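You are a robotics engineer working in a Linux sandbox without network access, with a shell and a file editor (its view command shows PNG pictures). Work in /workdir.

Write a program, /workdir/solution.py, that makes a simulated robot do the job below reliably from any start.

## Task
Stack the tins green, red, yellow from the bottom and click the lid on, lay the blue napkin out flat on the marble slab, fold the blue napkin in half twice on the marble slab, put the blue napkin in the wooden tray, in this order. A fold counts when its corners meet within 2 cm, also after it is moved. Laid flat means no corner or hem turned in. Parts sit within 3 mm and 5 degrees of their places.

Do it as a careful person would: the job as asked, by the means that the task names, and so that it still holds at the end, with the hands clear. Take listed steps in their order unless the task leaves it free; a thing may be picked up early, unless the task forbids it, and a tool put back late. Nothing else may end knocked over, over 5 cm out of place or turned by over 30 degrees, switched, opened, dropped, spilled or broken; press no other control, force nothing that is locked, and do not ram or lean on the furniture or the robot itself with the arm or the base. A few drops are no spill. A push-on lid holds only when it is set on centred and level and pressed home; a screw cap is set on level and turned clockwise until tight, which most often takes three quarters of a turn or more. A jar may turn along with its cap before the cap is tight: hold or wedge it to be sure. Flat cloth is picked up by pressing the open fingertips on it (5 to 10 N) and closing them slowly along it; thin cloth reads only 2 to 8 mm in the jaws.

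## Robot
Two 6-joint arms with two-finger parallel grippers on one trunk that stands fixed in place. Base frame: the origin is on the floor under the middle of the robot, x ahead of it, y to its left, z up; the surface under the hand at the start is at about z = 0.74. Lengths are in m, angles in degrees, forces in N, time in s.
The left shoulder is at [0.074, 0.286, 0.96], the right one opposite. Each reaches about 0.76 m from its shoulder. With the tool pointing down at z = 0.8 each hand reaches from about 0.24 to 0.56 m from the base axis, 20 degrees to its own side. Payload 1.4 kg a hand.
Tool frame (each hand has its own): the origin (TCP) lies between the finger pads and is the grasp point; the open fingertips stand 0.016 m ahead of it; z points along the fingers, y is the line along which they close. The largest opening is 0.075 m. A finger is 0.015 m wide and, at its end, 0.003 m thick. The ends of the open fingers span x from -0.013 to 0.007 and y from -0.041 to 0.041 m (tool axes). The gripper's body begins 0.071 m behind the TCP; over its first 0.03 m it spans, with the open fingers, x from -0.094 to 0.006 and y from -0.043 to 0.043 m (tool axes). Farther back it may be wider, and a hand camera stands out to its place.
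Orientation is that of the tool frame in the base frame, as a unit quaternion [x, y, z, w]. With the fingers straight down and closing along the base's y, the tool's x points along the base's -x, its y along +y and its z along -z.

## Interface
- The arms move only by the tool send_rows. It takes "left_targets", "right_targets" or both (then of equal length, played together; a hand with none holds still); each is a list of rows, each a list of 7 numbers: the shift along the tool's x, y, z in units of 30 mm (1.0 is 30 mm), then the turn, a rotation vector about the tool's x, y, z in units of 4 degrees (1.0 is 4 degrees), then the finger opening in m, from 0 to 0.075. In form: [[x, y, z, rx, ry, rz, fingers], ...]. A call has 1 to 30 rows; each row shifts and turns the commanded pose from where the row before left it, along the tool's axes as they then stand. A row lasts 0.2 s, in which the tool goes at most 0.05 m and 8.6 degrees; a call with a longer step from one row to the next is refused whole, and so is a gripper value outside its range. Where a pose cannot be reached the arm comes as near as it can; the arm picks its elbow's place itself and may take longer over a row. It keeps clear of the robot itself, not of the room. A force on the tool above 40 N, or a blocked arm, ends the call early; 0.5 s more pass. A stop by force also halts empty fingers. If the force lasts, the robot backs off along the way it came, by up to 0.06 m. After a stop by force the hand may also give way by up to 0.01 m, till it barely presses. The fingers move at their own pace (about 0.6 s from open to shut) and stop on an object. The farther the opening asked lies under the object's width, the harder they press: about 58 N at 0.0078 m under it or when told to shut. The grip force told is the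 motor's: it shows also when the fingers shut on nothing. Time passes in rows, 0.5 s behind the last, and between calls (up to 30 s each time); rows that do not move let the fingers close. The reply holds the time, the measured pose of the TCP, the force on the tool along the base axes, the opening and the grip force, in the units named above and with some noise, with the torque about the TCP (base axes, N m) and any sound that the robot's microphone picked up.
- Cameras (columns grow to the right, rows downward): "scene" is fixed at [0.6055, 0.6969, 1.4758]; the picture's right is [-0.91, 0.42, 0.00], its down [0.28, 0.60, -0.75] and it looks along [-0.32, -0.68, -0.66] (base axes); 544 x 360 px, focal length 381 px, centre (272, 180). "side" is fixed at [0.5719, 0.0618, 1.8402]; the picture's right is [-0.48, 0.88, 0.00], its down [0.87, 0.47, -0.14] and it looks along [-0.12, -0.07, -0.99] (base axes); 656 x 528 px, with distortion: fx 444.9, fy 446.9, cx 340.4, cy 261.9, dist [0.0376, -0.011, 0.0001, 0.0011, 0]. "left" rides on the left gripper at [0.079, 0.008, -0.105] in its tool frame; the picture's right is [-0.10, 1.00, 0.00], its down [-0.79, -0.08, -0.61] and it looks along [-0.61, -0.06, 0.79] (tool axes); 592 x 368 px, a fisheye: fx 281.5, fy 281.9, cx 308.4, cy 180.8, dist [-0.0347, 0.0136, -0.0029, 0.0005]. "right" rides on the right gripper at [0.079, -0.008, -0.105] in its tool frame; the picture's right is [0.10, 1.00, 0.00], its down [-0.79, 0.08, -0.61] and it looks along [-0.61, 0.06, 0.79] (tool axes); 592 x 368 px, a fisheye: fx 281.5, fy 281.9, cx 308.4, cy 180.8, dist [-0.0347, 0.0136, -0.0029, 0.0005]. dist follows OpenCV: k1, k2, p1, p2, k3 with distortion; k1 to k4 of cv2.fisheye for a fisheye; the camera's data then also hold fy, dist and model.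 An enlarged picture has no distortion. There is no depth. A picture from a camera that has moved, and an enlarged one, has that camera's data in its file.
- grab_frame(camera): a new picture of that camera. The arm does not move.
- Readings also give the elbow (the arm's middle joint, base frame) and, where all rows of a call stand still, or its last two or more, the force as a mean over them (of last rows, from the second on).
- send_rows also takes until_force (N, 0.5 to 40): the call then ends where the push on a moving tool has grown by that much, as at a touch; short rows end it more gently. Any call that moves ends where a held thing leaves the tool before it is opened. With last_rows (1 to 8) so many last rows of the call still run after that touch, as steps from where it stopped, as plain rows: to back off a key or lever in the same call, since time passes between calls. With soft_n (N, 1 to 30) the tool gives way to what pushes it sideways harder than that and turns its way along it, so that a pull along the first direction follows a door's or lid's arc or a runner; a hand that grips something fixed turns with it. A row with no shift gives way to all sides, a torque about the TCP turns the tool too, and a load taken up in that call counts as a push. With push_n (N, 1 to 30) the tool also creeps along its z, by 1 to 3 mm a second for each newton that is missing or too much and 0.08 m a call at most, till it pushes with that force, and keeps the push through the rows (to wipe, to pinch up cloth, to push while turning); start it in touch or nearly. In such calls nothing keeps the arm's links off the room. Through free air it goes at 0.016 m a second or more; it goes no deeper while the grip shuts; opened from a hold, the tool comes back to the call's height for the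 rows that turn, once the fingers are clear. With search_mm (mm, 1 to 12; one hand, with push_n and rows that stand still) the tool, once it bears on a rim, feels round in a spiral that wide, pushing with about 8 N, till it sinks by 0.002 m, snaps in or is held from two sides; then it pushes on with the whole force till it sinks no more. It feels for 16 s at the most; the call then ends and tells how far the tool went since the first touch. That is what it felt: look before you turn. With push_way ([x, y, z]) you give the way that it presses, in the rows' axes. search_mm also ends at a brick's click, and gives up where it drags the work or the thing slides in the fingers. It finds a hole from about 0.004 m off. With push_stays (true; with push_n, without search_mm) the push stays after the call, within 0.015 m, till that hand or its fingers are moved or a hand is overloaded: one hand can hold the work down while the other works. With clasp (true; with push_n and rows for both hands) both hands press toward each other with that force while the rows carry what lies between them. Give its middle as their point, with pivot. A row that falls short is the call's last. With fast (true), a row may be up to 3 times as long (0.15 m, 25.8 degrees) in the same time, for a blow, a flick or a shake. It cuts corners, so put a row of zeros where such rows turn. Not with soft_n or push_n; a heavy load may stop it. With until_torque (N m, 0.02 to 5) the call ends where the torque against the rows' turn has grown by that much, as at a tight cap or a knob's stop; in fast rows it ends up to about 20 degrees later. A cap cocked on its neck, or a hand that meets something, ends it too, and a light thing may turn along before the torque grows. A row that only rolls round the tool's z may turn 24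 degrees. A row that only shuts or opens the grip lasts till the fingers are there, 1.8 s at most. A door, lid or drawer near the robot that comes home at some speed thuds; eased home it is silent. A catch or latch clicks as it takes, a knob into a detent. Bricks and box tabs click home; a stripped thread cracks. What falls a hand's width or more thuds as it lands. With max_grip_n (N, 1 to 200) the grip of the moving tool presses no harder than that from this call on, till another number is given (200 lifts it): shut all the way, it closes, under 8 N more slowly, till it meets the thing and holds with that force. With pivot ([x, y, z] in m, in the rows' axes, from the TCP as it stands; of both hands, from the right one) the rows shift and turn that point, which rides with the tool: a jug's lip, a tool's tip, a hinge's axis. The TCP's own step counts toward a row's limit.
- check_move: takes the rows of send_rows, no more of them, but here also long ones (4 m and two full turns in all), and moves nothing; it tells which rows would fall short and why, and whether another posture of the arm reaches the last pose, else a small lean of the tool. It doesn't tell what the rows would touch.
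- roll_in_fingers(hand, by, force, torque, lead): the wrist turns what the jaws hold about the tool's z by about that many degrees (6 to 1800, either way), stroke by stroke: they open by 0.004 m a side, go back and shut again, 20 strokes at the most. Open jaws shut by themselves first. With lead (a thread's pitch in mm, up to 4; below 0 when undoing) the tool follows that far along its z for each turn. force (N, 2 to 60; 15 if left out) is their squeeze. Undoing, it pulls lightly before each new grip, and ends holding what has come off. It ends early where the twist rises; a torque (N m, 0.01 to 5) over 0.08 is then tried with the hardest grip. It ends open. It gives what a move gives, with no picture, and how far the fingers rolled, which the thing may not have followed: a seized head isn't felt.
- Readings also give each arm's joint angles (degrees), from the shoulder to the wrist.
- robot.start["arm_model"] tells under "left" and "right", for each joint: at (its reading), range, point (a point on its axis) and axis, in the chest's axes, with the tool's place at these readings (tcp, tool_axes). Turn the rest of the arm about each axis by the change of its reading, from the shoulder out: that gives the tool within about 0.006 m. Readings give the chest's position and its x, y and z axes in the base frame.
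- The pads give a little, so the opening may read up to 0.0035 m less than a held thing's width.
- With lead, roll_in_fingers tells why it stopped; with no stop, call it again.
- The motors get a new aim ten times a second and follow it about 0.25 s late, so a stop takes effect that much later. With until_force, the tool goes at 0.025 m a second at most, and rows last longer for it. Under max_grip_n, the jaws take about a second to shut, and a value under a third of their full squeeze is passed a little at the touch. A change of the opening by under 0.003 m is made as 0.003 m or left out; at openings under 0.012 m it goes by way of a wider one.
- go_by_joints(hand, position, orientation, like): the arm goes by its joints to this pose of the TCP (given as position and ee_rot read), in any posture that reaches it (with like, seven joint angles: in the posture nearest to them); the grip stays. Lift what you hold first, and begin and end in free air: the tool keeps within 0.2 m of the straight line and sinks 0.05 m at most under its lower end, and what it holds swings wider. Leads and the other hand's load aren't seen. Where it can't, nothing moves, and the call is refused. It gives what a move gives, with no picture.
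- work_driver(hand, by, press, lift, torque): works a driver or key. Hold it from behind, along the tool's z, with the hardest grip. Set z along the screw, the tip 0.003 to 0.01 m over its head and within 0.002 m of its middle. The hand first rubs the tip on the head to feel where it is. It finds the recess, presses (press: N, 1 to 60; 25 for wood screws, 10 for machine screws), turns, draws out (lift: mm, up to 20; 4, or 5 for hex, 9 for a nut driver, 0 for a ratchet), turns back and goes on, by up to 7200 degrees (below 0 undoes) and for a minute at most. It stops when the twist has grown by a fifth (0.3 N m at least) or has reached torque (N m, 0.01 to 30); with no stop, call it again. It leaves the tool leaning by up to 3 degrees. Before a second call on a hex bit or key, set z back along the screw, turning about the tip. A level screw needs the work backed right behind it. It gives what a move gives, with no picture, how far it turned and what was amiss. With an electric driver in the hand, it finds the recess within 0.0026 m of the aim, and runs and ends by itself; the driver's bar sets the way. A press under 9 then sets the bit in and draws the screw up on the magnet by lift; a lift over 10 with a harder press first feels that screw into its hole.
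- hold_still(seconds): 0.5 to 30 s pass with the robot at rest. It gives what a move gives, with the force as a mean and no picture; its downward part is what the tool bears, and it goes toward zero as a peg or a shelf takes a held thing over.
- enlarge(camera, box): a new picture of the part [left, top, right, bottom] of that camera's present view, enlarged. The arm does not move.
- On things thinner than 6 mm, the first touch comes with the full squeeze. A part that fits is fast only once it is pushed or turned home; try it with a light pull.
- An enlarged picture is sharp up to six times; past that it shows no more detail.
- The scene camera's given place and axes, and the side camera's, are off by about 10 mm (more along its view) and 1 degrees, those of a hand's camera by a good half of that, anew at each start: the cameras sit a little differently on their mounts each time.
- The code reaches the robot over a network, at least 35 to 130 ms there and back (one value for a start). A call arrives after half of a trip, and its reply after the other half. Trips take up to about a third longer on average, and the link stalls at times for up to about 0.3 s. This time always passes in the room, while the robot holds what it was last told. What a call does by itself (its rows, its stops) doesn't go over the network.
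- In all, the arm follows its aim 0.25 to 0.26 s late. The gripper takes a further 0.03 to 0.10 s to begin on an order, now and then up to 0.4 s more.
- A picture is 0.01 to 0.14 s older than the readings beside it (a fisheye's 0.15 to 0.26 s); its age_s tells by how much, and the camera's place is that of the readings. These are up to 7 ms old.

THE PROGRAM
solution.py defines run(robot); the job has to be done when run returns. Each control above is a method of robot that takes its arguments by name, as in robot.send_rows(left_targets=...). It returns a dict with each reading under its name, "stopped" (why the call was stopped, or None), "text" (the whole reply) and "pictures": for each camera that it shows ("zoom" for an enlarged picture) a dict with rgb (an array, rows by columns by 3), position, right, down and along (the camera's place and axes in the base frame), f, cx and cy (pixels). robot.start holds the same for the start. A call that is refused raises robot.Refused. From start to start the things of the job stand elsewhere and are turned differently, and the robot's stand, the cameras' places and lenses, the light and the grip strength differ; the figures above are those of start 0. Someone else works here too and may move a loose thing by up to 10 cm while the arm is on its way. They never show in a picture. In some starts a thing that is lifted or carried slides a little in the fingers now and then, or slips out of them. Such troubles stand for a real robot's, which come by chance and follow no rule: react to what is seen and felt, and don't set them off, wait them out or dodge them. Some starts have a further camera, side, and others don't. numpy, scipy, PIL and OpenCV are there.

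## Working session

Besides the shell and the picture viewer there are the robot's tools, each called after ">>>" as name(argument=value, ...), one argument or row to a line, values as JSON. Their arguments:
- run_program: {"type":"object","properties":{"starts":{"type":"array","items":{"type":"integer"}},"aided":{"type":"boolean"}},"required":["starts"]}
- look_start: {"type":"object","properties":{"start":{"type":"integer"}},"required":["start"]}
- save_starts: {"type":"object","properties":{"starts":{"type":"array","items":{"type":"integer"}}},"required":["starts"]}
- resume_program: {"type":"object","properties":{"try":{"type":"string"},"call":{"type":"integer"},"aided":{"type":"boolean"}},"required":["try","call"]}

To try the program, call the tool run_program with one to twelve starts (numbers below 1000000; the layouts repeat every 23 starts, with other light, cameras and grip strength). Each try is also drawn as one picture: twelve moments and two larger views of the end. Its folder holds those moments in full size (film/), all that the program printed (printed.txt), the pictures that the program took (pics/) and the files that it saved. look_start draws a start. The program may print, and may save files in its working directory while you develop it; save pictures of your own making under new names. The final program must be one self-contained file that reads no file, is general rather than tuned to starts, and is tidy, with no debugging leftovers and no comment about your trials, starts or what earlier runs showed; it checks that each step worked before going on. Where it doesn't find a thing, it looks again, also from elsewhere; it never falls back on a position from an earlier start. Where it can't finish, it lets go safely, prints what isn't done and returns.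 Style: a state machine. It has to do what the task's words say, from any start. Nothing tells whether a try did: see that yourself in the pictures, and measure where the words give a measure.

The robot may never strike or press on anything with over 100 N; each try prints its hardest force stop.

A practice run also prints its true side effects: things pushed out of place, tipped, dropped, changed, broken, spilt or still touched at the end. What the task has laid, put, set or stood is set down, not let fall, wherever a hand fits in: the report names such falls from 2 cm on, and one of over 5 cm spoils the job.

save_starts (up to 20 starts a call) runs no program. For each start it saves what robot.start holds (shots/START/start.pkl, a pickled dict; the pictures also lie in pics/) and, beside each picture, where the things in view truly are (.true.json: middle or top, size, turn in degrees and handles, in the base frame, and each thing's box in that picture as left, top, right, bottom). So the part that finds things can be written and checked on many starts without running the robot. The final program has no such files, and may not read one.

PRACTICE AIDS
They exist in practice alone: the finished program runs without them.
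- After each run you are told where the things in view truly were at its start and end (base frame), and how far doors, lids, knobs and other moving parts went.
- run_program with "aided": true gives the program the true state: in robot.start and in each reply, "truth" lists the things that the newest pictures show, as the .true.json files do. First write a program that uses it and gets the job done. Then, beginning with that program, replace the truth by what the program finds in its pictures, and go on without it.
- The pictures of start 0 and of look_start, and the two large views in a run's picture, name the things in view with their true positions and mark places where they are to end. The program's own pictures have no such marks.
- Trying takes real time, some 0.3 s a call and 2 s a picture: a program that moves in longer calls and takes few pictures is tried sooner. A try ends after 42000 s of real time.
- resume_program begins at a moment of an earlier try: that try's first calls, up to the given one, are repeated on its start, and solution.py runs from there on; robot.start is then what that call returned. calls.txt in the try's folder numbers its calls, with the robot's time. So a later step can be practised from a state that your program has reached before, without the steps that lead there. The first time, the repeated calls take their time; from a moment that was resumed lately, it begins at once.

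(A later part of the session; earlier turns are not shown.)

```bash
cd /workdir; cat src/e_napkin.py | head -420
```

```text
def within_reach(middle, sides, reach):
    """Draws a point between the hands towards the robot till neither hand is farther than reach from its arm's foot."""
    limits = [arm.chain.foot[0] + np.sqrt(reach ** 2 - (middle + side - arm.chain.foot)[1] ** 2) for arm, side in sides.items()]
    return np.r_[min(middle[0], *limits), middle[1:]]


class Napkin:
    """The napkin: how it lies, and how it is spread, folded and put away."""

    def __init__(self, rig):
        self.rig, self.hands = rig, ClothHands(rig)
        self.cloth, self.swatches = None, []
        self.spine = -AHEAD

    @property
    def bench(self):
        """The near middle of the place, in reach of both arms, where the napkin is spread."""
        x, y, z = self.rig.slab.centre
        return np.array([max(x - 0.13, 0.29), y - 0.12, z])

    @property
    def mat(self):
        """Where the middle of the flat napkin belongs: wholly on the slab, and as handy for both arms as that allows."""
        centre = self.rig.slab.centre
        return centre + np.clip(level(0.42 * AHEAD - centre), -0.015, 0.015)

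    @property
    def lane(self):
        """Where the middle of the doubled napkin belongs: easy to lay out and to fold again."""
        x, y, z = self.rig.slab.centre
        return np.array([np.clip(0.385, x - 0.09, x + 0.02), y - 0.015, z])

    # ------------------------------------------------------------ looking

    def ground(self, centre, reach):
        """A plan of the surface that cloth would lie on; it bridges the step round the slab."""
        plan, slab = Plan(centre, reach, 0.001), self.rig.slab
        bridge = slab.centre[2] - np.maximum(slab.beyond(plan.points) - 0.02, 0) / 3
        plan.points[..., 2] = np.maximum(self.rig.on_surface(plan.points)[..., 2], bridge)
        return plan

    def observe(self, centre, radius=0.21):
        """Looks with a free hand till all of the napkin has been seen, but for the end that the right hand may hold."""
        rig, holders, views = self.rig, self.hands.holders, []
        arm = rig.left if holders else rig.nearer(centre)
        if not holders:
            rig.rest(rig.other(arm))
        hidden = disc(centre, radius)
        while len(hidden) > 3 and len(views) < 4:
            views.append(rig.go_look(arm, rig.on_surface(np.r_[hidden, ring(centre, radius)])))
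            for top, width in (post for name, post in rig.posts.items() if name == "lid"):
                views[-1].cover(np.r_[ring(top, width + 0.004), ring(rig.on_surface(top), width + 0.004)])
            self.cloth = Cloth(self.ground(centre, 0.3), views)
            centre, hidden = self.cloth.centre, self.cloth.hidden
            if holders:
                hidden = hidden[hidden[:, 1] > self.cloth.outline[:, 1].max() - 0.15]

    def look_closer(self, arm, spot):
        """Renews the picture of the napkin round a spot by a view from straight above."""
        self.rig.rest(self.rig.other(arm))
        self.cloth = Cloth(self.cloth.plan, [self.rig.go_look(arm, disc(spot, 0.1)), *self.cloth.views])

    def search(self):
        """Finds the napkin where it was last seen, or else round the slab."""
        slab = self.rig.slab.centre
        zones = [slab + [0.1, -0.32, 0], slab, self.bench + 0.2 * AHEAD, slab + [0.1, 0.3, 0], slab + [0, -0.55, 0]]
        for zone in zones if self.cloth is None else [self.cloth.centre, *zones]:
            with contextlib.suppress(Setback):
                return self.observe(zone)
        raise Setback("the napkin is nowhere in sight")

    def locate_tray(self):
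        """Finds the tray where it was last seen, or else round the slab."""
        rig = self.rig
        zones = [rig.slab.centre + [x, y, 0] for x, y in ((0.1, 0.32), (0.2, 0.3), (0, 0.36), (0.1, -0.32))]
        for zone in zones if rig.tray is None else [rig.tray.centre, *zones]:
            zone = at_height(zone, rig.table + TRAY_HEIGHT)
            for _ in range(2):
                view = rig.go_look(rig.nearer(zone), disc(zone, 0.19))
                score, tray = find_tray(view, zone)
                if score > 0.55 and view.shows(tray.outline(4)).mean() > 0.8:
                    rig.tray = tray
                    return
                zone = tray.centre if score > 0.3 else zone
        raise Setback("the wooden tray is not in sight")

    def shows_near_hem(self):
        right, left = self.cloth.near_hem()
        return (0.2 if self.cloth.share > 0.52 else 0.26) < norm(left - right) < 0.335 and self.cloth.share > 0.45

    def has_shape(self, depth, width, slack):
        """Whether the napkin is a rectangle of these measures, with no hem or corner in by more than a slack."""
        corners = self.cloth.corners
        sides = np.roll(corners, -1, 0) - corners
        border = (corners + np.linspace(0, 1, 12)[:, None, None] * sides).reshape(-1, 3)
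        lacks = [depth, width] * 2 - norm(sides)
        return lacks.min() > -0.03 and max(lacks.max(), self.cloth.gaps(border).max()) < slack

    def is_nearly_flat(self):
        return self.cloth.share > 0.82 and self.has_shape(NAPKIN_SIDE, NAPKIN_SIDE, 0.085)

    def is_flat(self):
        return self.has_shape(0.307, 0.307, 0.011) and self.cloth.share > 0.995 and self.cloth.has_sharp_corners()

    def is_halved(self):
        return self.cloth.evenness > 0.47 and (self.has_shape(0.154, 0.311, 0.025) or self.has_shape(0.311, 0.154, 0.025))

    def lies_at(self, place):
        return norm(level(self.cloth.centre - place)) < 0.025 and abs(self.skew_to(self.rig.slab)) < 0.12

    def is_on_slab(self):
        return self.rig.slab.beyond(self.cloth.outline).max() < 0.003

    def is_quartered(self):
        return self.cloth.evenness > 0.47 and self.has_shape(0.154, 0.154, 0.025)

    def is_folded(self):
        return self.is_halved() or self.is_quartered()

    def is_in_tray(self):
        return self.rig.tray.beyond(self.cloth.outline).max() < 0

    # ------------------------------------------------------------ spreading

    def take_hem(self, arm, costs, keenness):
        """Pinches the outline where these costs and those of the pinch are least, and elsewhere while it catches several layers."""
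        cloth, hands = self.cloth, self.hands
        costs = costs + 30 * np.maximum(arm.distance(cloth.outline) - 0.6, 0)
        for thickest in (0.0028, 0.0028, np.inf):
            options = [(costs[i], Bite(cloth.outline[i], cloth.inward[i], keenness)) for i in np.argsort(costs)[:80:4]]
            bite = min(options, key=lambda option: option[0] + hands.plan_pinches({arm: option[1]})[1])[1]
            hands.pinch({arm: bite})
            if arm.opening < thickest:
                break
            hands.release([arm])
            costs = costs + 4 * (norm(cloth.outline - bite.edge) < 0.055)

    def take_corner(self, arm, peel=False):
        """Takes a hem beside what looks most like a free corner; to peel, and of a folded napkin, the top layer alone."""
        cloth = self.cloth
        if self.is_folded():
            return self.take_top_layer(arm, self.folded[0], unit(legs_of(self.folded)[0].sum(0)))
        if peel:
            best = np.argmax(cloth.cornerness - 10 * np.maximum(arm.distance(cloth.outline) - 0.6, 0))
            return self.take_top_layer(arm, cloth.outline[best], cloth.inward[best])
        merits = 3 * cloth.cornerness + 8 * norm(cloth.outline - cloth.centre)
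        tips = merits == ndimage.maximum_filter1d(merits, 21, mode="wrap")
        merits = merits[tips] + self.rig.random.normal(0, 0.3, tips.sum())
        costs = (50 * np.abs(cdist(cloth.outline, cloth.outline[tips]) - 0.03) - merits).min(1)
        return self.take_hem(arm, costs - cloth.hemness, 0.7)

    def take_top_layer(self, arm, corner, inward):
        """Takes a ridge near a corner by its crest, higher up each time that a lower layer comes with it."""
        for lift, thickest in (0.009, 0.002), (0.012, 0.002), (0.014, 0.0023), (0.01, 0.0066):
            across = yawed(self.rig.random.choice([-1, 1]) * np.pi / 4) @ inward
            bites = {arm: Bite.astride(corner + self.rig.random.uniform(0.05, 0.062) * inward, across, 0.042, 3.0)}
            self.hands.touch(bites, 6)
            if self.hands.gather(bites, lift, thickest):
                return
        raise Setback("the top layer did not come up")

    def is_in_reach(self):
        return self.rig.right.distance(self.folded[0] if self.is_folded() else self.cloth.outline).min() < 0.62

    def fetch(self):
        """Brings the napkin into the right arm's reach."""
        arm = self.rig.left
        self.rig.rest(self.rig.right)
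        self.take_corner(arm)
        self.hands.carry({arm: [arm.tip + 0.15 * UP, self.rig.slab.centre + 0.36 * UP, self.bench + [0.08, 0, 0.04]]})
        self.hands.release([arm])

    def draw_out(self, peel):
        """Lets the napkin hang from the right hand and drags it out to the right, so that a corner trails."""
        rig, arm, slab = self.rig, self.rig.right, self.rig.slab.centre
        start = np.array([self.bench[0] + 0.06, min(slab[1] + 0.13, 0.19), slab[2] + 0.42])
        end = rig.on_surface(start - min(0.52, start[1] + 0.43) * LEFT) + 0.03 * UP
        rig.rest(rig.left)
        self.take_corner(arm, peel)
        self.hands.carry({arm: [arm.tip + 0.15 * UP, at_height((arm.tip + start) / 2, start[2] - 0.01), *drape(start, end)]})
        self.observe(end + 0.31 * LEFT, 0.15)

    def stretch(self):
        """Takes a hem well up from the trailing corner with the left hand and lays the napkin away, folded askew."""
        rig, cloth = self.rig, self.cloth
        spokes = norm(cloth.outline - cloth.outline[norm(cloth.outline - rig.right.tip).argmax()])
        self.take_hem(rig.left, 25 * np.abs(spokes - 0.13) - 1.5 * cloth.hemness, 1.0)
        span = norm(rig.left.tip - rig.right.tip) + 0.02
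        sides = {rig.left: span / 2 * LEFT, rig.right: -span / 2 * LEFT}
        end = within_reach(self.bench + 0.28 * AHEAD + 0.04 * UP, sides, 0.7)
        way = drape(self.bench + 0.27 * UP, end)
        self.hands.carry({arm: [arm.tip + 0.12 * UP, *way + side] for arm, side in sides.items()})
        self.hands.release(sides)
        self.observe(end + [-0.1, 0.04, 0], 0.23)

    def put_down(self):
        """Lowers whatever the hands still hold onto the bench and lets go."""
        hands = self.hands
        hands.holders = [arm for arm in hands.holders if hands.holds_cloth(arm)]
        if hands.holders:
            try:
                middle = np.mean([arm.tip for arm in hands.holders], axis=0)
                if middle[2] > self.bench[2] + 0.07:
                    for arm in set(self.rig.arms) - set(hands.holders):
                        self.rig.rest(arm)
                    hands.carry({arm: [arm.tip - middle + self.bench + [0.12, 0, 0.04]] for arm in hands.holders})
            finally:
                hands.release(hands.holders)

    # ------------------------------------------------------------ laying flat

    def take_near_hem(self, goal):
        """Pinches the near hem with both hands; returns their offsets from its middle once it runs across, and the twist to that."""
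        rig = self.rig
        right, left = self.cloth.near_hem()
        along = unit(level(left - right))
        inward, twist = np.cross(along, UP), np.pi / 2 - bearing(along)
        plans = []
        for insets in itertools.product((0.038, 0.052, 0.066), repeat=2):
            bites = {rig.left: Bite(left - insets[0] * along, inward), rig.right: Bite(right + insets[1] * along, inward)}
            sides = {arm: (bite.edge - (left + right) / 2) @ along * LEFT for arm, bite in bites.items()}
            for arm, side in sides.items():
                bites[arm].later = self.hands.overturn(arm, goal + side, twist)
            plans.append((self.hands.plan_pinches(bites)[1] + 20 * sum(insets), bites, sides))
        _, bites, sides = min(plans, key=lambda plan: plan[0])
        self.hands.pinch(bites)
        return sides, twist

    def lay_flat(self):
        """Lets the napkin hang by its near hem beyond the slab and draws it out towards the robot."""
        slab = self.rig.slab.centre
        end = slab - (NAPKIN_SIDE / 2 - 0.03) * AHEAD + 0.028 * UP
        taut = min((NAPKIN_SIDE + 0.015) / norm(np.subtract(*self.cloth.near_hem())), 1.1)
        sides, twist = self.take_near_hem(end)
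        top = within_reach(slab + 0.26 * AHEAD + 0.31 * UP, sides, 0.74)
        way = np.array([top, *drape(top - 0.05 * UP, end + 0.03 * AHEAD), end])
        self.hands.carry({arm: [arm.tip + 0.14 * UP, *way + taut * side] for arm, side in sides.items()}, twist, 0.9, 0.04)
        self.hands.release(sides)
        self.observe(slab, 0.23)

    def skew_to(self, square):
        """The least twist that sets the napkin's sides along those of a square."""
        near_right, far_right, far_left, near_left = self.cloth.corners
        return wrap(square.yaw - bearing(far_right + far_left - near_right - near_left), np.pi / 2)

    def slide_to(self, place, twist, force=6):
        middle = self.cloth.corners.mean(0)
        self.hands.slide(middle, place, twist, bearing(place - middle), np.array([0.02, 0, 0.05, -0.05]) * self.cloth.share, force)
        self.spine = yawed(twist) @ self.spine
        self.observe(place, norm(self.cloth.corners - middle).max() + 0.015)

    def worst_flaw(self):
        """Where the napkin falls shortest of its square: that spot of the outline, the side's outward direction, and by how much."""
        cloth = self.cloth
        sides = np.roll(cloth.box, -1, 0) - cloth.box
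        border = cloth.box[:, None] + np.linspace(0.02, 0.98, 25)[:, None] * sides[:, None]
        gaps = cloth.gaps(border.reshape(-1, 3)).reshape(4, -1) + np.maximum(0.305 - np.roll(norm(sides), 1), 0)[:, None]
        side = (gaps.max(1) + 2 * gaps.mean(1) + self.rig.random.normal([0, 0.002, -0.004, 0], 0.002)).argmax()
        spot = cloth.outline[norm(cloth.outline - border[side, gaps[side].argmax()]).argmin()]
        return spot, unit(np.cross(sides[side], UP)), gaps[side].max()

    def scrape(self):
        """Slides the worst side off a free edge of the slab and back, so that the edge turns out what is tucked under."""
        slab, (_, side, gap) = self.rig.slab, self.worst_flaw()
        outward = max(slab.outward([0, 2, 3]), key=lambda way: way @ (side + 0.3 * AHEAD))
        twist = wrap(bearing(outward) - bearing(side))
        beyond = slab.centre + min(0.065 + max(1.7 * gap, 0.04), 0.17) * outward - 0.025 * abs(twist) * LEFT
        self.hands.slide(self.cloth.corners.mean(0), beyond, twist, bearing(side), [0, 0.05, -0.05, 0.1, -0.1])
        self.hands.slide(beyond, slab.centre, 0.0, bearing(slab.centre - beyond), [0.1, 0.05, 0, -0.05, -0.1])
        self.observe(slab.centre, 0.23)

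    def sweep(self):
        """Brushes outward over the worst flaw, to turn out what lies folded on top."""
        spot, _, gap = self.worst_flaw()
        inward = unit(self.cloth.inward[norm(self.cloth.outline - spot) < 0.015].sum(0))
        self.hands.sweep(self.rig.nearer(spot), spot + min(gap + 0.025, 0.055) * inward, -inward)
        self.observe(self.cloth.centre, 0.23)

    def slack_line(self):
        """The right and left corner of a hem that lies in waves, or else of a diagonal that is shorter than the other, if any."""
        rig, corners = self.rig, self.cloth.corners
        spans = cdist(corners, corners)
        lacks = {(0, 3): NAPKIN_SIDE - spans[0, 3], (1, 2): NAPKIN_SIDE - spans[1, 2],
                 (0, 2): spans[1, 3] - spans[0, 2], (1, 3): spans[0, 2] - spans[1, 3]}
        return next(((right, left) for (right, left), lack in lacks.items()
                     if lack > 0.006 and max(rig.right.distance(corners[right]), rig.left.distance(corners[left])) < 0.68), None)

    def smooth(self):
        """Pulls the slack line taut."""
        cloth, (right, left) = self.cloth, self.slack_line()
        spots = {arm: cloth.tip(i) + 0.013 * legs_of(cloth.corners)[i].sum(0) for arm, i in zip(self.rig.arms, (left, right))}
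        taut = 1.032 * NAPKIN_SIDE * (np.sqrt(2) if left - right == 2 else 1)
        self.hands.pull_apart(spots, taut - norm(cloth.tip(left) - cloth.tip(right)))
        self.observe(cloth.centre, 0.23)

    # ------------------------------------------------------------ folding

    def take_middle_line(self, along, later):
        """Pinches up both ends of the middle line. Like the pale hem, it is the edge of a stripe, by which the hands find it."""
        rig, cloth, across = self.rig, self.cloth, np.cross(along, UP)
        beside = (np.sign(cloth.hem_tint(-across) - cloth.hem_tint(across)) * STRIPE_WIDTH / 2 - 0.0025) * across
        inward = {rig.left: -along, rig.right: along}
        ends = cloth.outline[np.abs((cloth.outline - cloth.corners.mean(0)) @ across) < 0.015]
        spots = {arm: np.median(ends[(ends - cloth.centre) @ way < 0], 0) + 0.008 * way for arm, way in inward.items()}

        def shift(views, arm, point):
            return nearest_stripe(views, point + beside + 0.009 * inward[arm], across)

        bites = {arm: Bite.astride(spot + shift(cloth.views, arm, spot), across, 0.028) for arm, spot in spots.items()}
        for arm, bite in bites.items():
            bite.later = later[arm]
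        self.hands.touch(bites, 7, lambda arm: shift([rig.snapshot(arm, ring(arm.tip, 0.05))], arm, arm.tip))
        if not self.hands.gather(bites):
            raise Setback("the middle line did not come up in a clean ridge")

    def mismatch(self, index, swatch, *others):
        """How far the top layer's corner, which a swatch shows, lies from a corner of the folded napkin and from other points."""
        self.look_closer(self.rig.nearer(self.folded[index]), self.folded[index])
        corner, legs = self.folded[index], legs_of(self.folded)[index]
        found, fit = swatch.find(self.cloth.views, corner + 0.002 * UP, legs if self.is_quartered() else legs[::-1])
        return norm(level(found - [corner, *others])).max() if fit > 0.75 else np.inf

    def fold_once(self):
        """Lifts the napkin by its middle line and lays the hanging halves out together; returns by how much their corners miss."""
        rig, hands, corners = self.rig, self.hands, self.cloth.corners
        self.swatches = [Swatch(self.cloth.views, *corner) for corner in zip(corners, legs_of(corners))]
        middle, along = corners.mean(0), unit(corners[2:].sum(0) - corners[:2].sum(0))
        sides = {rig.left: 0.15 * LEFT, rig.right: -0.15 * LEFT}
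        top, twist = self.lane + [0.19, 0, 0.16], np.pi / 2 - bearing(along)
        rise = np.array([at_height(0.6 * middle + 0.4 * top, top[2] - 0.01), top])
        descent = np.r_[drape(top - [0.07, 0, 0.028], self.lane + [-0.055, 0, 0.015], 0.85), [self.lane + [-0.06, 0, 0.013]]]
        self.take_middle_line(along, {arm: hands.stiff_carry(arm, descent[-1:] + side, yawed(twist)) for arm, side in sides.items()})
        hands.carry({arm: [arm.tip + 0.05 * UP, *rise + side] for arm, side in sides.items()}, twist)
        rig.wait(1.0)
        hands.carry({arm: descent + side for arm, side in sides.items()}, 0.0, 0.6)
        hands.release(sides)
        self.spine = -AHEAD
        self.observe(self.lane, 0.2)
        return max(self.mismatch(0, self.swatches[1]), self.mismatch(1, self.swatches[2]))

    @property
    def folded(self):
        """The folded napkin's corners on the slab's level, anticlockwise, ending with those of its last fold."""
        corners = at_height(self.cloth.corners, self.rig.slab.centre[2])
        return np.roll(corners, -np.argmax(unit(np.roll(corners, -1, 0) - corners) @ np.cross(self.spine, UP)), 0)

    def overhangs(self):
        """Whether the doubled napkin's near corners stick out from the slab enough for a grip, and too little to droop."""
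        near, far = self.folded[:2]
        return 0.015 < self.rig.slab.beyond(near) < 0.0225 and abs(bearing(far - near) - 0.5) < 0.2

    def slide_out(self):
        """Turns the doubled napkin askew, and slides it till its near corners overhang the slab's right edge."""
        slab, corners = self.rig.slab, self.folded
        twist = slab.yaw + np.radians(30) - bearing(corners[1] - corners[0])
        overhang = -0.02 if abs(twist) > 0.25 else 0.021 if slab.beyond(corners[0]) < 0.019 else 0.017
        goal = slab.centre + np.array([max(0.36 - slab.centre[0], -0.1), slab.side / 2 + overhang]) @ slab.outward([0, 3])
        self.slide_to(goal - yawed(twist) @ (corners[0] - corners.mean(0)), twist)
        self.look_closer(self.rig.right, self.folded[0])

    def see_lower_corner(self, guess):
        """Looks from the left hand, past the lifted end, at the far end; returns its right corner and that corner's legs.

        Waves in the right hem mislead so low a view, so the corner is measured off from the crease.
        """
        middle = guess + [0.06, 0.08, 0]
        cloth = Cloth(self.ground(middle, 0.14), [self.rig.look(self.rig.left, disc(middle, 0.2))])
        front = cloth.outline[:, 0] > cloth.outline[:, 0].max() - 0.04
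        crease_end = max(cloth.outline[front], key=lambda point: point @ (AHEAD + LEFT))
        start, end = fit_line(cloth.outline[front & (cloth.inward[:, 0] < -0.8)], crease_end - 0.12 * LEFT, crease_end)
        legs = unit([np.cross(UP, end - start), end - start])
        back, leftward = legs @ (cloth.outline - start).T
        return start + (leftward[back < 0.035].max(initial=0.08) - 0.145) * legs[1], legs

    def fold_twice(self):
        """Turns the near end over onto the far one, held at its corners and at its crease; returns by how much the corners miss."""
        rig, hands, slab = self.rig, self.hands, self.rig.slab
        near, far, _, crease_end = corners = self.folded
        (onward, leftward), _, _, (crease, _) = legs_of(corners)
        goal = np.r_[max(0.46, slab.centre[0]), slab.centre[1] - 0.125, slab.centre[2]]
        slants = {rig.right: hands.scoop(rig.right, near, legs_of(corners)[0], goal), rig.left: -0.85}
        inward = yawed(slants[rig.left]) @ crease
        hands.pinch({rig.left: Bite(crease_end + 0.021 * (crease - leftward) - 0.03 * inward, inward, 20.0, 0.03,
                                    np.radians((3, 1.5, 4.5)[hands.misses % 3]), hands.overturn(rig.left, goal + 0.14 * LEFT, 1.0))})
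        gathered = {rig.left: [-0.007, 0.005], rig.right: [-0.004, -0.005]}
        holds = {arm: level(arm.tip - near) @ np.linalg.pinv([onward, leftward]) + gathered[arm] for arm in rig.arms}

        def lead(corner, legs, pace, *stations):
            hands.turn_over({arm: corner + hold @ legs for arm, hold in holds.items()}, slants, -legs[0], pace, stations)

        lead(goal, [-AHEAD, LEFT], 0.025, [-0.17, 0.04, 50], [-0.18, 0.09, 60], [-0.18, 0.13, 70], [-0.18, 0.175, 80], [-0.16, 0.155, 86])
        corner, legs = self.see_lower_corner(goal)
        drift = np.r_[np.clip((goal + 0.04 * LEFT - corner) @ legs[0], -0.03, 0.03), 0.008, 0]
        lead(goal + drift, [-AHEAD, LEFT], 0.02, [-0.135, 0.153, 92], [-0.11, 0.137, 100], [-0.088, 0.116, 110], [-0.068, 0.094, 115])
        corner, legs = self.see_lower_corner(goal)
        lead(corner, legs, 0.015, [-0.05, 0.07, 120], [-0.034, 0.047, 120], [-0.018, 0.026, 120], [-0.003, 0.009, 120])
        hands.release([rig.left])
        hands.tip_over(rig.right, -legs[0])
        self.spine = legs[0]
        self.observe(corner + NAPKIN_SIDE / 4 * legs.sum(0), 0.13)
        return self.mismatch(0, self.swatches[0], corner)

    # ------------------------------------------------------------ putting away

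    @property
    def trayward(self):
        """The direction along the tray's sides that leads from the slab into it."""
        return max(self.rig.tray.outward(np.arange(4)), key=lambda out: out @ (self.rig.tray.centre - self.rig.slab.centre))

    def line_up(self):
        """Slides the packet to where the slab lies straight before the tray, and turns its last fold that way."""
        slab, tray, corners = self.rig.slab, self.rig.tray, self.folded
        twist = wrap(bearing(self.trayward) - bearing(corners[2:].mean(0) - corners.mean(0)))
        place = tray.centre - (self.trayward @ (tray.centre - slab.centre) - 0.06) * self.trayward
        self.slide_to(slab.centre + np.clip(level(place - slab.centre), -0.11, 0.11), twist, 10)

    def put_away(self):
        """Pinches the packet across its last fold and draws it over the rim, that fold first; returns by how much its corners miss."""
```

```bash
cd /workdir; sed -n 420,440p src/e_napkin.py; cat src/e_cloth.py
```

```text
        """Pinches the packet across its last fold and draws it over the rim, that fold first; returns by how much its corners miss."""
        rig, tray = self.rig, self.rig.tray
        arm, corners, onward = rig.nearer(tray.centre), self.folded, self.trayward
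        edge = corners[2:].mean(0)
        spoke = edge - corners.mean(0)
        twist = wrap(bearing(onward) - bearing(spoke))
        end = at_height(tray.centre + (norm(spoke) - 0.008) * onward, rig.table + TRAY_FLOOR + 0.01)
        way = end + np.array([[-0.26, 0.025], [-0.2, 0.045], [-0.14, 0.055], [-0.09, 0.05], [-0.045, 0.035], [0, 0]]) @ [onward, UP]
        way = way[(way - edge) @ onward >= min((end - edge) @ onward, 0)]
        bite = Bite(edge, -unit(spoke), 20.0, 0.022 + 0.003 * (self.hands.misses % 3), np.radians(8),
                    self.hands.stiff_carry(arm, way, yawed(twist)))
        self.hands.pinch({arm: bite})
        self.hands.carry({arm: [arm.tip + 0.02 * UP + 0.01 * onward, *way]}, twist, 0.0, 0.015, 100)
        self.hands.release([arm])
        self.spine = onward
        self.observe(tray.centre, 0.16)
        return self.mismatch(0, self.swatches[0])


# ---------------------------------------------------------------- handling cloth

@dataclass
class Bite:
    """A pinch at the cloth's edge: the point on the edge, the direction into the cloth, and how much that direction matters."""
    edge: np.ndarray
    inward: np.ndarray
    keenness: float = 3.0
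    depth: float = 0.028
    dip: float = np.radians(2)
    later: callable = lambda poses, yaws: 0

    @classmethod
    def astride(cls, point, across, width, keenness=30.0):
        """A pinch with both fingertips on the cloth, which raises a ridge through a point."""
        return cls(point - (width / 2 - 0.01) * across, across, keenness, width - 0.01, 0.0)

    @property
    def width(self):
        return self.depth + 0.01

    @property
    def middle(self):
        return self.edge + (self.depth - self.width / 2) * self.inward


def drape(start, end, curve=1.25):
    """Points from a high start to a low end along which hanging cloth is laid out without slack."""
    heights = np.linspace(1, 0, 7)[:, None]
    return end + level(start - end) * heights ** curve + (start - end) * UP * heights


def flap_pose(tip, onward, side, slant, angle):
    """The pose of a hand, its camera to one side, that took cloth at a slant to the onward direction and has turned it over by an angle."""
    upright = hand_pose(tip, bearing(onward) + side * np.pi / 2, np.clip(slant, -1, 1), bearing(onward) + np.pi / 2)
    return pose(turn((angle - np.pi / 2)[..., None] * np.cross(UP, onward)) @ upright[..., :3, :3], tip)


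class ClothHands:
    """Pinching cloth up, carrying it and letting it go, with one hand or both."""

    def __init__(self, rig):
        self.rig = rig
        self.holders, self.misses = [], 0

    # ------------------------------------------------------------ planning

    def pinch_options(self, arm, bite, other_balls):
        """The cheapest hand poses for a bite, the outer fingertip a little the lower, and their costs."""
        rolls, tilts = np.radians(combinations(np.arange(-112.5, 113, 7.5), np.arange(-42, 46, 6)))
        yaws = arm.outward(bite.middle) + rolls + wrap(bearing(bite.inward) - arm.outward(bite.middle), np.radians(7.5))
        fingertips = bite.middle + np.array([-1, 1])[:, None, None] * bite.width / 2 * heading(yaws + np.pi / 2)
        surfaces = self.rig.on_surface(np.concatenate([fingertips + offset for offset in ring(0, 0.012, 4)]))[..., 2]
        lowest_edge = np.clip(0.05 * tilts, -0.008, 0.006)[:, None] * AHEAD
        middles = at_height(fingertips.mean(0), surfaces.max(0) + bite.width / 2 * np.sin(bite.dip))
        poses = hand_pose(middles, yaws, tilts) @ pose(np.eye(3), -lowest_edge)
        poses[:, :3, :3] = turn(bite.dip * np.cross(bite.inward, UP)) @ poses[:, :3, :3]
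        askew = wrap(yaws + np.pi / 2 - bearing(bite.inward), np.pi)
        costs = (sum(self.rig.strain(arm, shifted(poses, lift * UP), 0.04, other_balls=other_balls) for lift in (0, 0.035))
                 + bite.keenness * askew ** 2 + bite.later(poses, yaws) + tilts ** 2 + 0.02 * rolls ** 2 + 200 * np.ptp(surfaces, axis=0))
        cheapest = np.argsort(costs)[:100]
        return poses[cheapest], costs[cheapest]

    def plan_pinches(self, bites):
        """A pose for each hand's bite, and their cost."""
        other_balls = NO_ARM if len(bites) == 2 else None
        poses, costs = zip(*(self.pinch_options(arm, bite, other_balls) for arm, bite in bites.items()))
        total = costs[0]
        if len(bites) == 2:
            first, second = (arm.balls(arm.solve(options)[0], 0.04) for arm, options in zip(bites, poses))
            apart = arms_apart(first[:, None], second)
            total = costs[0][:, None] + costs[1] + np.where(apart > 0.012, np.maximum(1 - apart / 0.04, 0), np.inf)
        picks = np.unravel_index(total.argmin(), total.shape)
        return {arm: options[pick] for arm, options, pick in zip(bites, poses, picks)}, total.min()

    @staticmethod
    def overturn(arm, goal, twist):
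        """The cost of pinching so that the wrist is overturned once it has made a twist on its way to a goal."""
        return lambda poses, yaws: 3 * np.maximum(np.abs(yaws + twist - arm.outward(goal)) - 1.85, 0) ** 2

    def stiff_carry(self, arm, way, turned):
        """The cost of pinching so that the hand, once turned, cannot keep its attitude along a way."""
        return lambda poses, yaws: 3 * np.minimum(self.rig.strain(arm, pose(turned @ poses[:, :3, :3], way[:, None]), 0.025, (), NO_ARM), 2).mean(0)

    def nearest_route(self, arm, wishes, other_balls=None, rigour=5):
        """Hand poses at the wished places; where reach and room demand it they lean about the held edge, or else wring it."""
        steps = np.array([-75, -58, -42, -28, -16, -7, 0, 7, 16, 28, 42, 58, 75])
        rolls, slants, leans = np.radians(combinations(steps[1:-1], steps, np.arange(-78, 79, 13)))
        closing = wishes[:, None, :3, 1]
        turns = yawed(rolls) @ turn(leans[:, None] * unit(np.cross(UP, closing))) @ turn(slants[:, None] * closing)
        options = pose(turns @ wishes[:, None, :3, :3], wishes[:, None, :3, 3])
        late = 8 * np.linspace(0, 1, len(wishes))[:, None] ** 8
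        costs = (0.5 + late) * leans ** 2 + (rigour + late) * (rolls ** 2 + slants ** 2) + 100 * (arm.chain.solve(options)[1] < 0)
        kept = np.arange(len(wishes))[:, None], np.argsort(costs)[:, :600]
        costs = costs[kept] + 3 * self.rig.strain(arm, options[kept], 0.025, other_balls=other_balls)
        return self.rig.cheapest_route(arm, options[kept], costs, arm.pose)

    def nearest_routes(self, wishes, rigour):
        """The same for all holding hands, which keep clear of each other."""
        plans = []
        for order in itertools.permutations(wishes):
            routes, total, balls = {}, 0.0, None if len(wishes) == 1 else NO_ARM
            for arm in order:
                routes[arm], cost = self.nearest_route(arm, wishes[arm], balls, rigour)
                total, balls = total + cost, arm.balls(arm.solve(routes[arm])[0], 0.025)[:, None]
            plans.append((routes, total))
        routes, total = min(plans, key=lambda plan: plan[1])
        if np.isinf(total):
            raise Setback("no free way for the napkin")
        return routes

    def plan_carry(self, ways, twist, lean, rigour):
        """Routes through each hand's points; the hands turn by twist and end leaning into the last leg."""
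        ways = {arm: np.array([arm.tip, *way]) for arm, way in ways.items()}
        legs = np.diff(list(ways.values()), axis=1)
        counts = np.ceil(norm(legs).max(0) / 0.044).astype(int)
        shares = np.linspace(0, 1, counts.sum() + 1)[1:]
        lean_axis = np.cross(UP, unit(level(legs[:, -1].sum(0))))
        turns = turn(lean * shares[:, None] ** 2 * lean_axis) @ yawed(twist * np.minimum(2 * shares, 1))
        wishes = {arm: pose(turns @ arm.pose[:3, :3],
                            np.concatenate([np.linspace(a, b, n + 1)[1:] for a, b, n in zip(way, way[1:], counts)]))
                  for arm, way in ways.items()}
        return self.nearest_routes(wishes, rigour)

    # ------------------------------------------------------------ doing

    @staticmethod
    def holds_cloth(arm):
        return 0.0008 < arm.opening < 0.02

    def check_hold(self, arms):
        if not all(map(self.holds_cloth, arms)):
            raise Setback("the napkin slipped from the fingers")

    def touch(self, bites, force, misfit=lambda arm: np.zeros(3)):
        """Presses each hand's fingertips on the cloth at its bite, and again while misfit asks for a shift."""
        rig = self.rig
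        for other in map(rig.other, reversed(bites)):
            if other not in self.holders:
                rig.rest(other)
        poses, cost = self.plan_pinches(bites)
        if np.isinf(cost):
            raise Setback("the napkin cannot be reached there")
        for arm, target in poses.items():
            rig.travel(arm, shifted(target, 0.035 * UP - 0.025 * target[:3, 2]), bites[arm].width)
        over = {arm: shifted(target, 0.007 * UP) for arm, target in poses.items()}
        rig.follow({arm: [shifted(target, 0.025 * UP), target] for arm, target in over.items()}, 0.015)
        for leeway in (0.0016, 0.0016, 0.0021, 0.0026, np.inf):
            rig.settle(over, 0.0012, 3)
            rig.press(dict.fromkeys(over, -force * UP), 2, 0.006)
            shifts = {arm: misfit(arm) for arm in over}
            over = {arm: shifted(over[arm], shift) for arm, shift in shifts.items() if norm(shift) > leeway}
            if not over:
                break
            rig.follow({arm: [shifted(arm.pose, 0.012 * UP), target] for arm, target in over.items()}, 0.015)

    def pinch(self, bites):
        """Shuts the fingertips slowly along the cloth, the inner ones staying put; after a miss they press harder."""
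        rig = self.rig
        self.touch(bites, 6 + 2 * (self.misses % 3))
        self.holders += bites
        rig.press({arm: 1.5 * bite.inward for arm, bite in bites.items()}, 1)
        shut = np.r_[np.linspace(0, 0.65, 7)[1:], 1]
        try:
            rig.send({arm: arm.shifted_aims(shut[:, None] * bite.width / 2 * bite.inward) for arm, bite in bites.items()},
                     {arm: (1 - shut) * bite.width for arm, bite in bites.items()})
        except Setback:
            rig.set_jaws(dict.fromkeys(bites, 0.0))
        self.misses = 0 if all(map(self.holds_cloth, bites)) else self.misses + 1
        if self.misses:
            self.release(bites)
            raise Setback("the cloth did not come up between the fingers")

    def gather(self, bites, lift=0.0, thickest=0.0066):
        """Raises a ridge between the pressing fingertips and shuts them on it, lifted by so much; returns whether they hold it.

        A ridge that is too thick is spread again.
        """
        rig = self.rig
        pressed = {arm: [arm.aim] * 4 for arm in bites}

        def brush(first, last):
            rig.send(pressed, {arm: np.linspace(first, last, 4) * bite.width for arm, bite in bites.items()})

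        self.holders += bites
        try:
            brush(0.825, 0.3)
        except Setback:
            brush(0.3, 0.3)
        if lift:
            rig.send({arm: [arm.solve(shifted(arm.pose, lift * UP))[0]] * 2 for arm in bites})
        rig.set_jaws(dict.fromkeys(bites, 0.0))
        if not all(self.holds_cloth(arm) and arm.opening < thickest for arm in bites):
            self.holders = []
            brush(0.3, 1)
            self.withdraw(bites)
        return bool(self.holders)

    def pull_apart(self, spots, growth):
        """Presses both hands' shut fingertips on the cloth and draws them apart till their span has grown by so much."""
        rig = self.rig
        outward = {arm: unit(level(spot - spots[rig.other(arm)])) for arm, spot in spots.items()}
        self.touch({arm: Bite.astride(spot, outward[arm], 0.0, 0.3) for arm, spot in spots.items()}, 6)
        span = norm(rig.left.tip - rig.right.tip) + growth
        for friction, most in (0.01, 0.025), *[(0.002, 0.007)] * 3:
            lack = span - norm(rig.left.tip - rig.right.tip)
            if lack > 0.002:
                steps = np.linspace(0, min(lack / 2 + friction, most), 4)[1:, None]
                rig.send({arm: arm.shifted_aims(steps * outward[arm]) for arm in spots})
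        rig.swing({arm: arm.solve(shifted(arm.pose, 0.002 * UP))[0] for arm in spots}, 0.015)
        self.withdraw(spots)

    def scoop(self, arm, corner, legs, goal):
        """Takes a corner that overhangs the slab by its faces, so that it can be turned over ahead onto a goal; returns the grip's slant."""
        rig, gape = self.rig, 0.03
        depth = min(0.015, 0.72 * (rig.slab.beyond(corner) - 0.003))
        sides, slants = combinations([-1, 1], np.radians(np.arange(20, 71, 5)))
        pointings = bearing(legs[0]) + slants
        grips = hand_pose(corner + 0.0115 * legs.sum(0) + 0.005 * UP, pointings + sides * np.pi / 2, np.radians(62), pointings)
        unders = pose(grips[:, :3, :3], at_height(corner + depth * legs.sum(0), rig.table)) @ pose(np.eye(3), -gape / 2 * sides[:, None] * LEFT)
        readies = shifted(unders, 0.003 * UP - 0.035 * heading(pointings))
        ends = flap_pose(goal + 0.015 * UP, AHEAD, sides, slants, np.radians(np.arange(70, 121, 5))[:, None])
        rig.rest(rig.other(arm))
        costs = (rig.strain(arm, shifted(np.array([unders, readies]), 0.04 * UP), gape).sum(0)
                 - 0.3 * (arm.solve(ends)[1] > 4).sum(0) + 1.2 * np.abs(slants - 0.8))
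        if np.isinf(costs.min()):
            raise Setback("the napkin's corner cannot be reached there")
        best = costs.argmin()
        ready, under, grip = readies[best], unders[best], grips[best]
        rig.travel(arm, shifted(ready, 0.05 * UP), gape)
        rig.follow({arm: [shifted(ready, 0.01 * UP), ready]}, 0.015)
        rig.settle({arm: ready}, 0.0012, 3)
        rig.send({arm: arm.pushing(blend(shifted(ready, -0.004 * UP), under, np.linspace(0, 1, 13)), -2.5 * UP)})
        self.holders.append(arm)
        rig.send({arm: [arm.solve(grip)[0]] * 2}, {arm: gape * np.array([0.7, 0.45])})
        rig.settle({arm: grip}, 0.0012, 3)
        rig.set_jaws({arm: 0.0})
        if not 0.0014 < arm.opening < 0.0066:
            self.release([arm])
            raise Setback("the fingers did not catch both layers")
        return slants[best]

    def sweep(self, arm, spot, outward):
        """Pins the cloth at a spot with one fingertip while the other, a little higher, brushes outward over it."""
        bite = Bite(spot, -outward, 10.0, 0.004, np.radians(-2))
        openings = np.linspace(bite.width, JAW_OPEN, 10)[1:]
        self.touch({arm: bite}, 4)
        self.rig.send({arm: arm.shifted_aims(0.6 * (openings - bite.width)[:, None] * outward)}, {arm: openings})
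        self.withdraw([arm])

    def carry(self, ways, twist=0.0, lean=0.0, pace=0.03, rigour=5):
        """Takes the holding hands through their points, pausing at the top."""
        routes = self.plan_carry(ways, twist, lean, rigour)
        heights = np.mean(list(routes.values()), axis=0)[:, 2, 3]
        stops = sorted({0, 1 + heights.argmax(), len(heights)})
        for first, last in zip(stops, stops[1:]):
            self.rig.follow({arm: route[first:last] for arm, route in routes.items()}, pace)
            self.check_hold(ways)

    def turn_over(self, origins, slants, onward, pace, stations):
        """Takes an end, which each hand took at a slant to the onward direction, through stations: how far onward
        and up from each hand's origin, and by how many degrees it is turned over."""
        steps, angles = np.array(stations)[:, :2] @ [onward, UP], np.radians(stations)[:, 2]
        sides = {arm: -np.sign(arm.pose[:3, 1] @ yawed(slant) @ onward) for arm, slant in slants.items()}
        routes = self.nearest_routes({arm: flap_pose(origins[arm] + steps, onward, sides[arm], slants[arm], angles) for arm in sides}, 10)
        self.rig.follow(routes, pace)
        self.rig.settle({arm: route[-1] for arm, route in routes.items()}, 0.002, 2)
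        self.check_hold(routes)

    def tip_over(self, arm, onward):
        """Lets go of an upright end and moves the fingers onward over it, so that it falls that way."""
        shares = np.linspace(0, 1, 5)[1:]
        self.holders.remove(arm)
        self.rig.set_jaws({arm: 0.012})
        self.rig.send({arm: arm.shifted_aims(shares[:, None] * (0.032 * onward + 0.007 * UP))}, {arm: 0.012 + 0.014 * shares})
        self.withdraw([arm])

    def release(self, arms):
        """Opens the jaws and draws the fingers out backwards."""
        rig, arms = self.rig, list(arms)
        self.holders = [arm for arm in self.holders if arm not in arms]
        rig.set_jaws(dict.fromkeys(arms, 0.025))
        self.withdraw(arms)

    def withdraw(self, arms):
        steps = np.array([[0, 0.002], [0.012, 0.002], [0.024, 0.002], [0.035, 0.004], [0.04, 0.015], [0.04, 0.035]])
        self.rig.follow({arm: self.nearest_route(arm, shifted(arm.pose, steps @ [-arm.pose[:3, 2], UP]))[0]
                         for arm in arms}, 0.014)

    def plan_slide(self, arm, start, goal, twist, facing, leads):
        """The cost of sliding cloth with an arm, that arm, and its hand's poses."""
        rig, best_lead = self.rig, leads[0]
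        yaws, tilts, leads = combinations(facing + np.radians(np.arange(0, 360, 15)), np.radians(np.arange(-40, 41, 10)), leads)
        shares = np.linspace(0, 1, int(max(norm(goal - start) / 0.014, abs(twist) / 0.08)) + 4)[:, None]
        chords = shares * np.sinc(shares * twist / 2 / np.pi) / np.sinc(twist / 2 / np.pi)
        middles = start + chords[..., None] * (yawed((shares - 1) * twist / 2) @ (goal - start))
        tips = middles + leads[:, None] * heading(facing + shares * twist)
        floor = rig.on_surface(goal)[2]
        poses = hand_pose(at_height(tips, floor + 0.006), yaws + shares * twist, tilts)
        stations = poses[np.linspace(0, len(poses) - 1, 5).astype(int)]
        costs = (sum(rig.strain(arm, shifted(stations, lift * UP), JAW_OPEN, (), NO_ARM).sum(0) for lift in (0, 0.035))
                 + 2 * wrap(yaws - facing, np.pi) ** 2 + tilts ** 2 + 30 * np.abs(leads - best_lead)
                 + 10 * (rig.on_surface(tips + ring(0, 0.015, 4)[:, None, None])[..., 2] != floor).any(1).mean(0))
        return costs.min(), arm, poses[:, costs.argmin()]

    def slide(self, start, goal, twist, facing, leads, force=6):
        """Moves flat cloth like a sheet, its middle from start to goal, under open fingertips that face a bearing.

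        They press at one of the leads ahead of its middle, the first if they can.
        """
        rig = self.rig
        cost, arm, poses = min((self.plan_slide(arm, start, goal, twist, facing, leads) for arm in rig.arms), key=lambda plan: plan[0])
        if np.isinf(cost):
            raise Setback("the napkin cannot be slid there")
        rig.rest(rig.other(arm))
        rig.travel(arm, shifted(poses[0], 0.035 * UP))
        rig.go(arm, poses[0], 0.015)
        rig.settle({arm: poses[0]}, 0.0015, 2)
        rig.press({arm: -force * UP}, 3)
        track, touched = arm.pushing(poses, -force * UP), arm.tip
        rig.send({arm: track[1:] - track[0] + arm.aim})
        lag = level(poses[-1, :3, 3] - poses[0, :3, 3] + touched - arm.tip)
        rig.swing({arm: arm.aim + arm.pushing(shifted(poses[-1], lag), -force * UP) - track[-1]}, 0.012)
        rig.swing({arm: arm.solve(shifted(arm.pose, 0.002 * UP))[0]}, 0.015)
        rig.go(arm, shifted(poses[-1], 0.035 * UP), 0.015)
```

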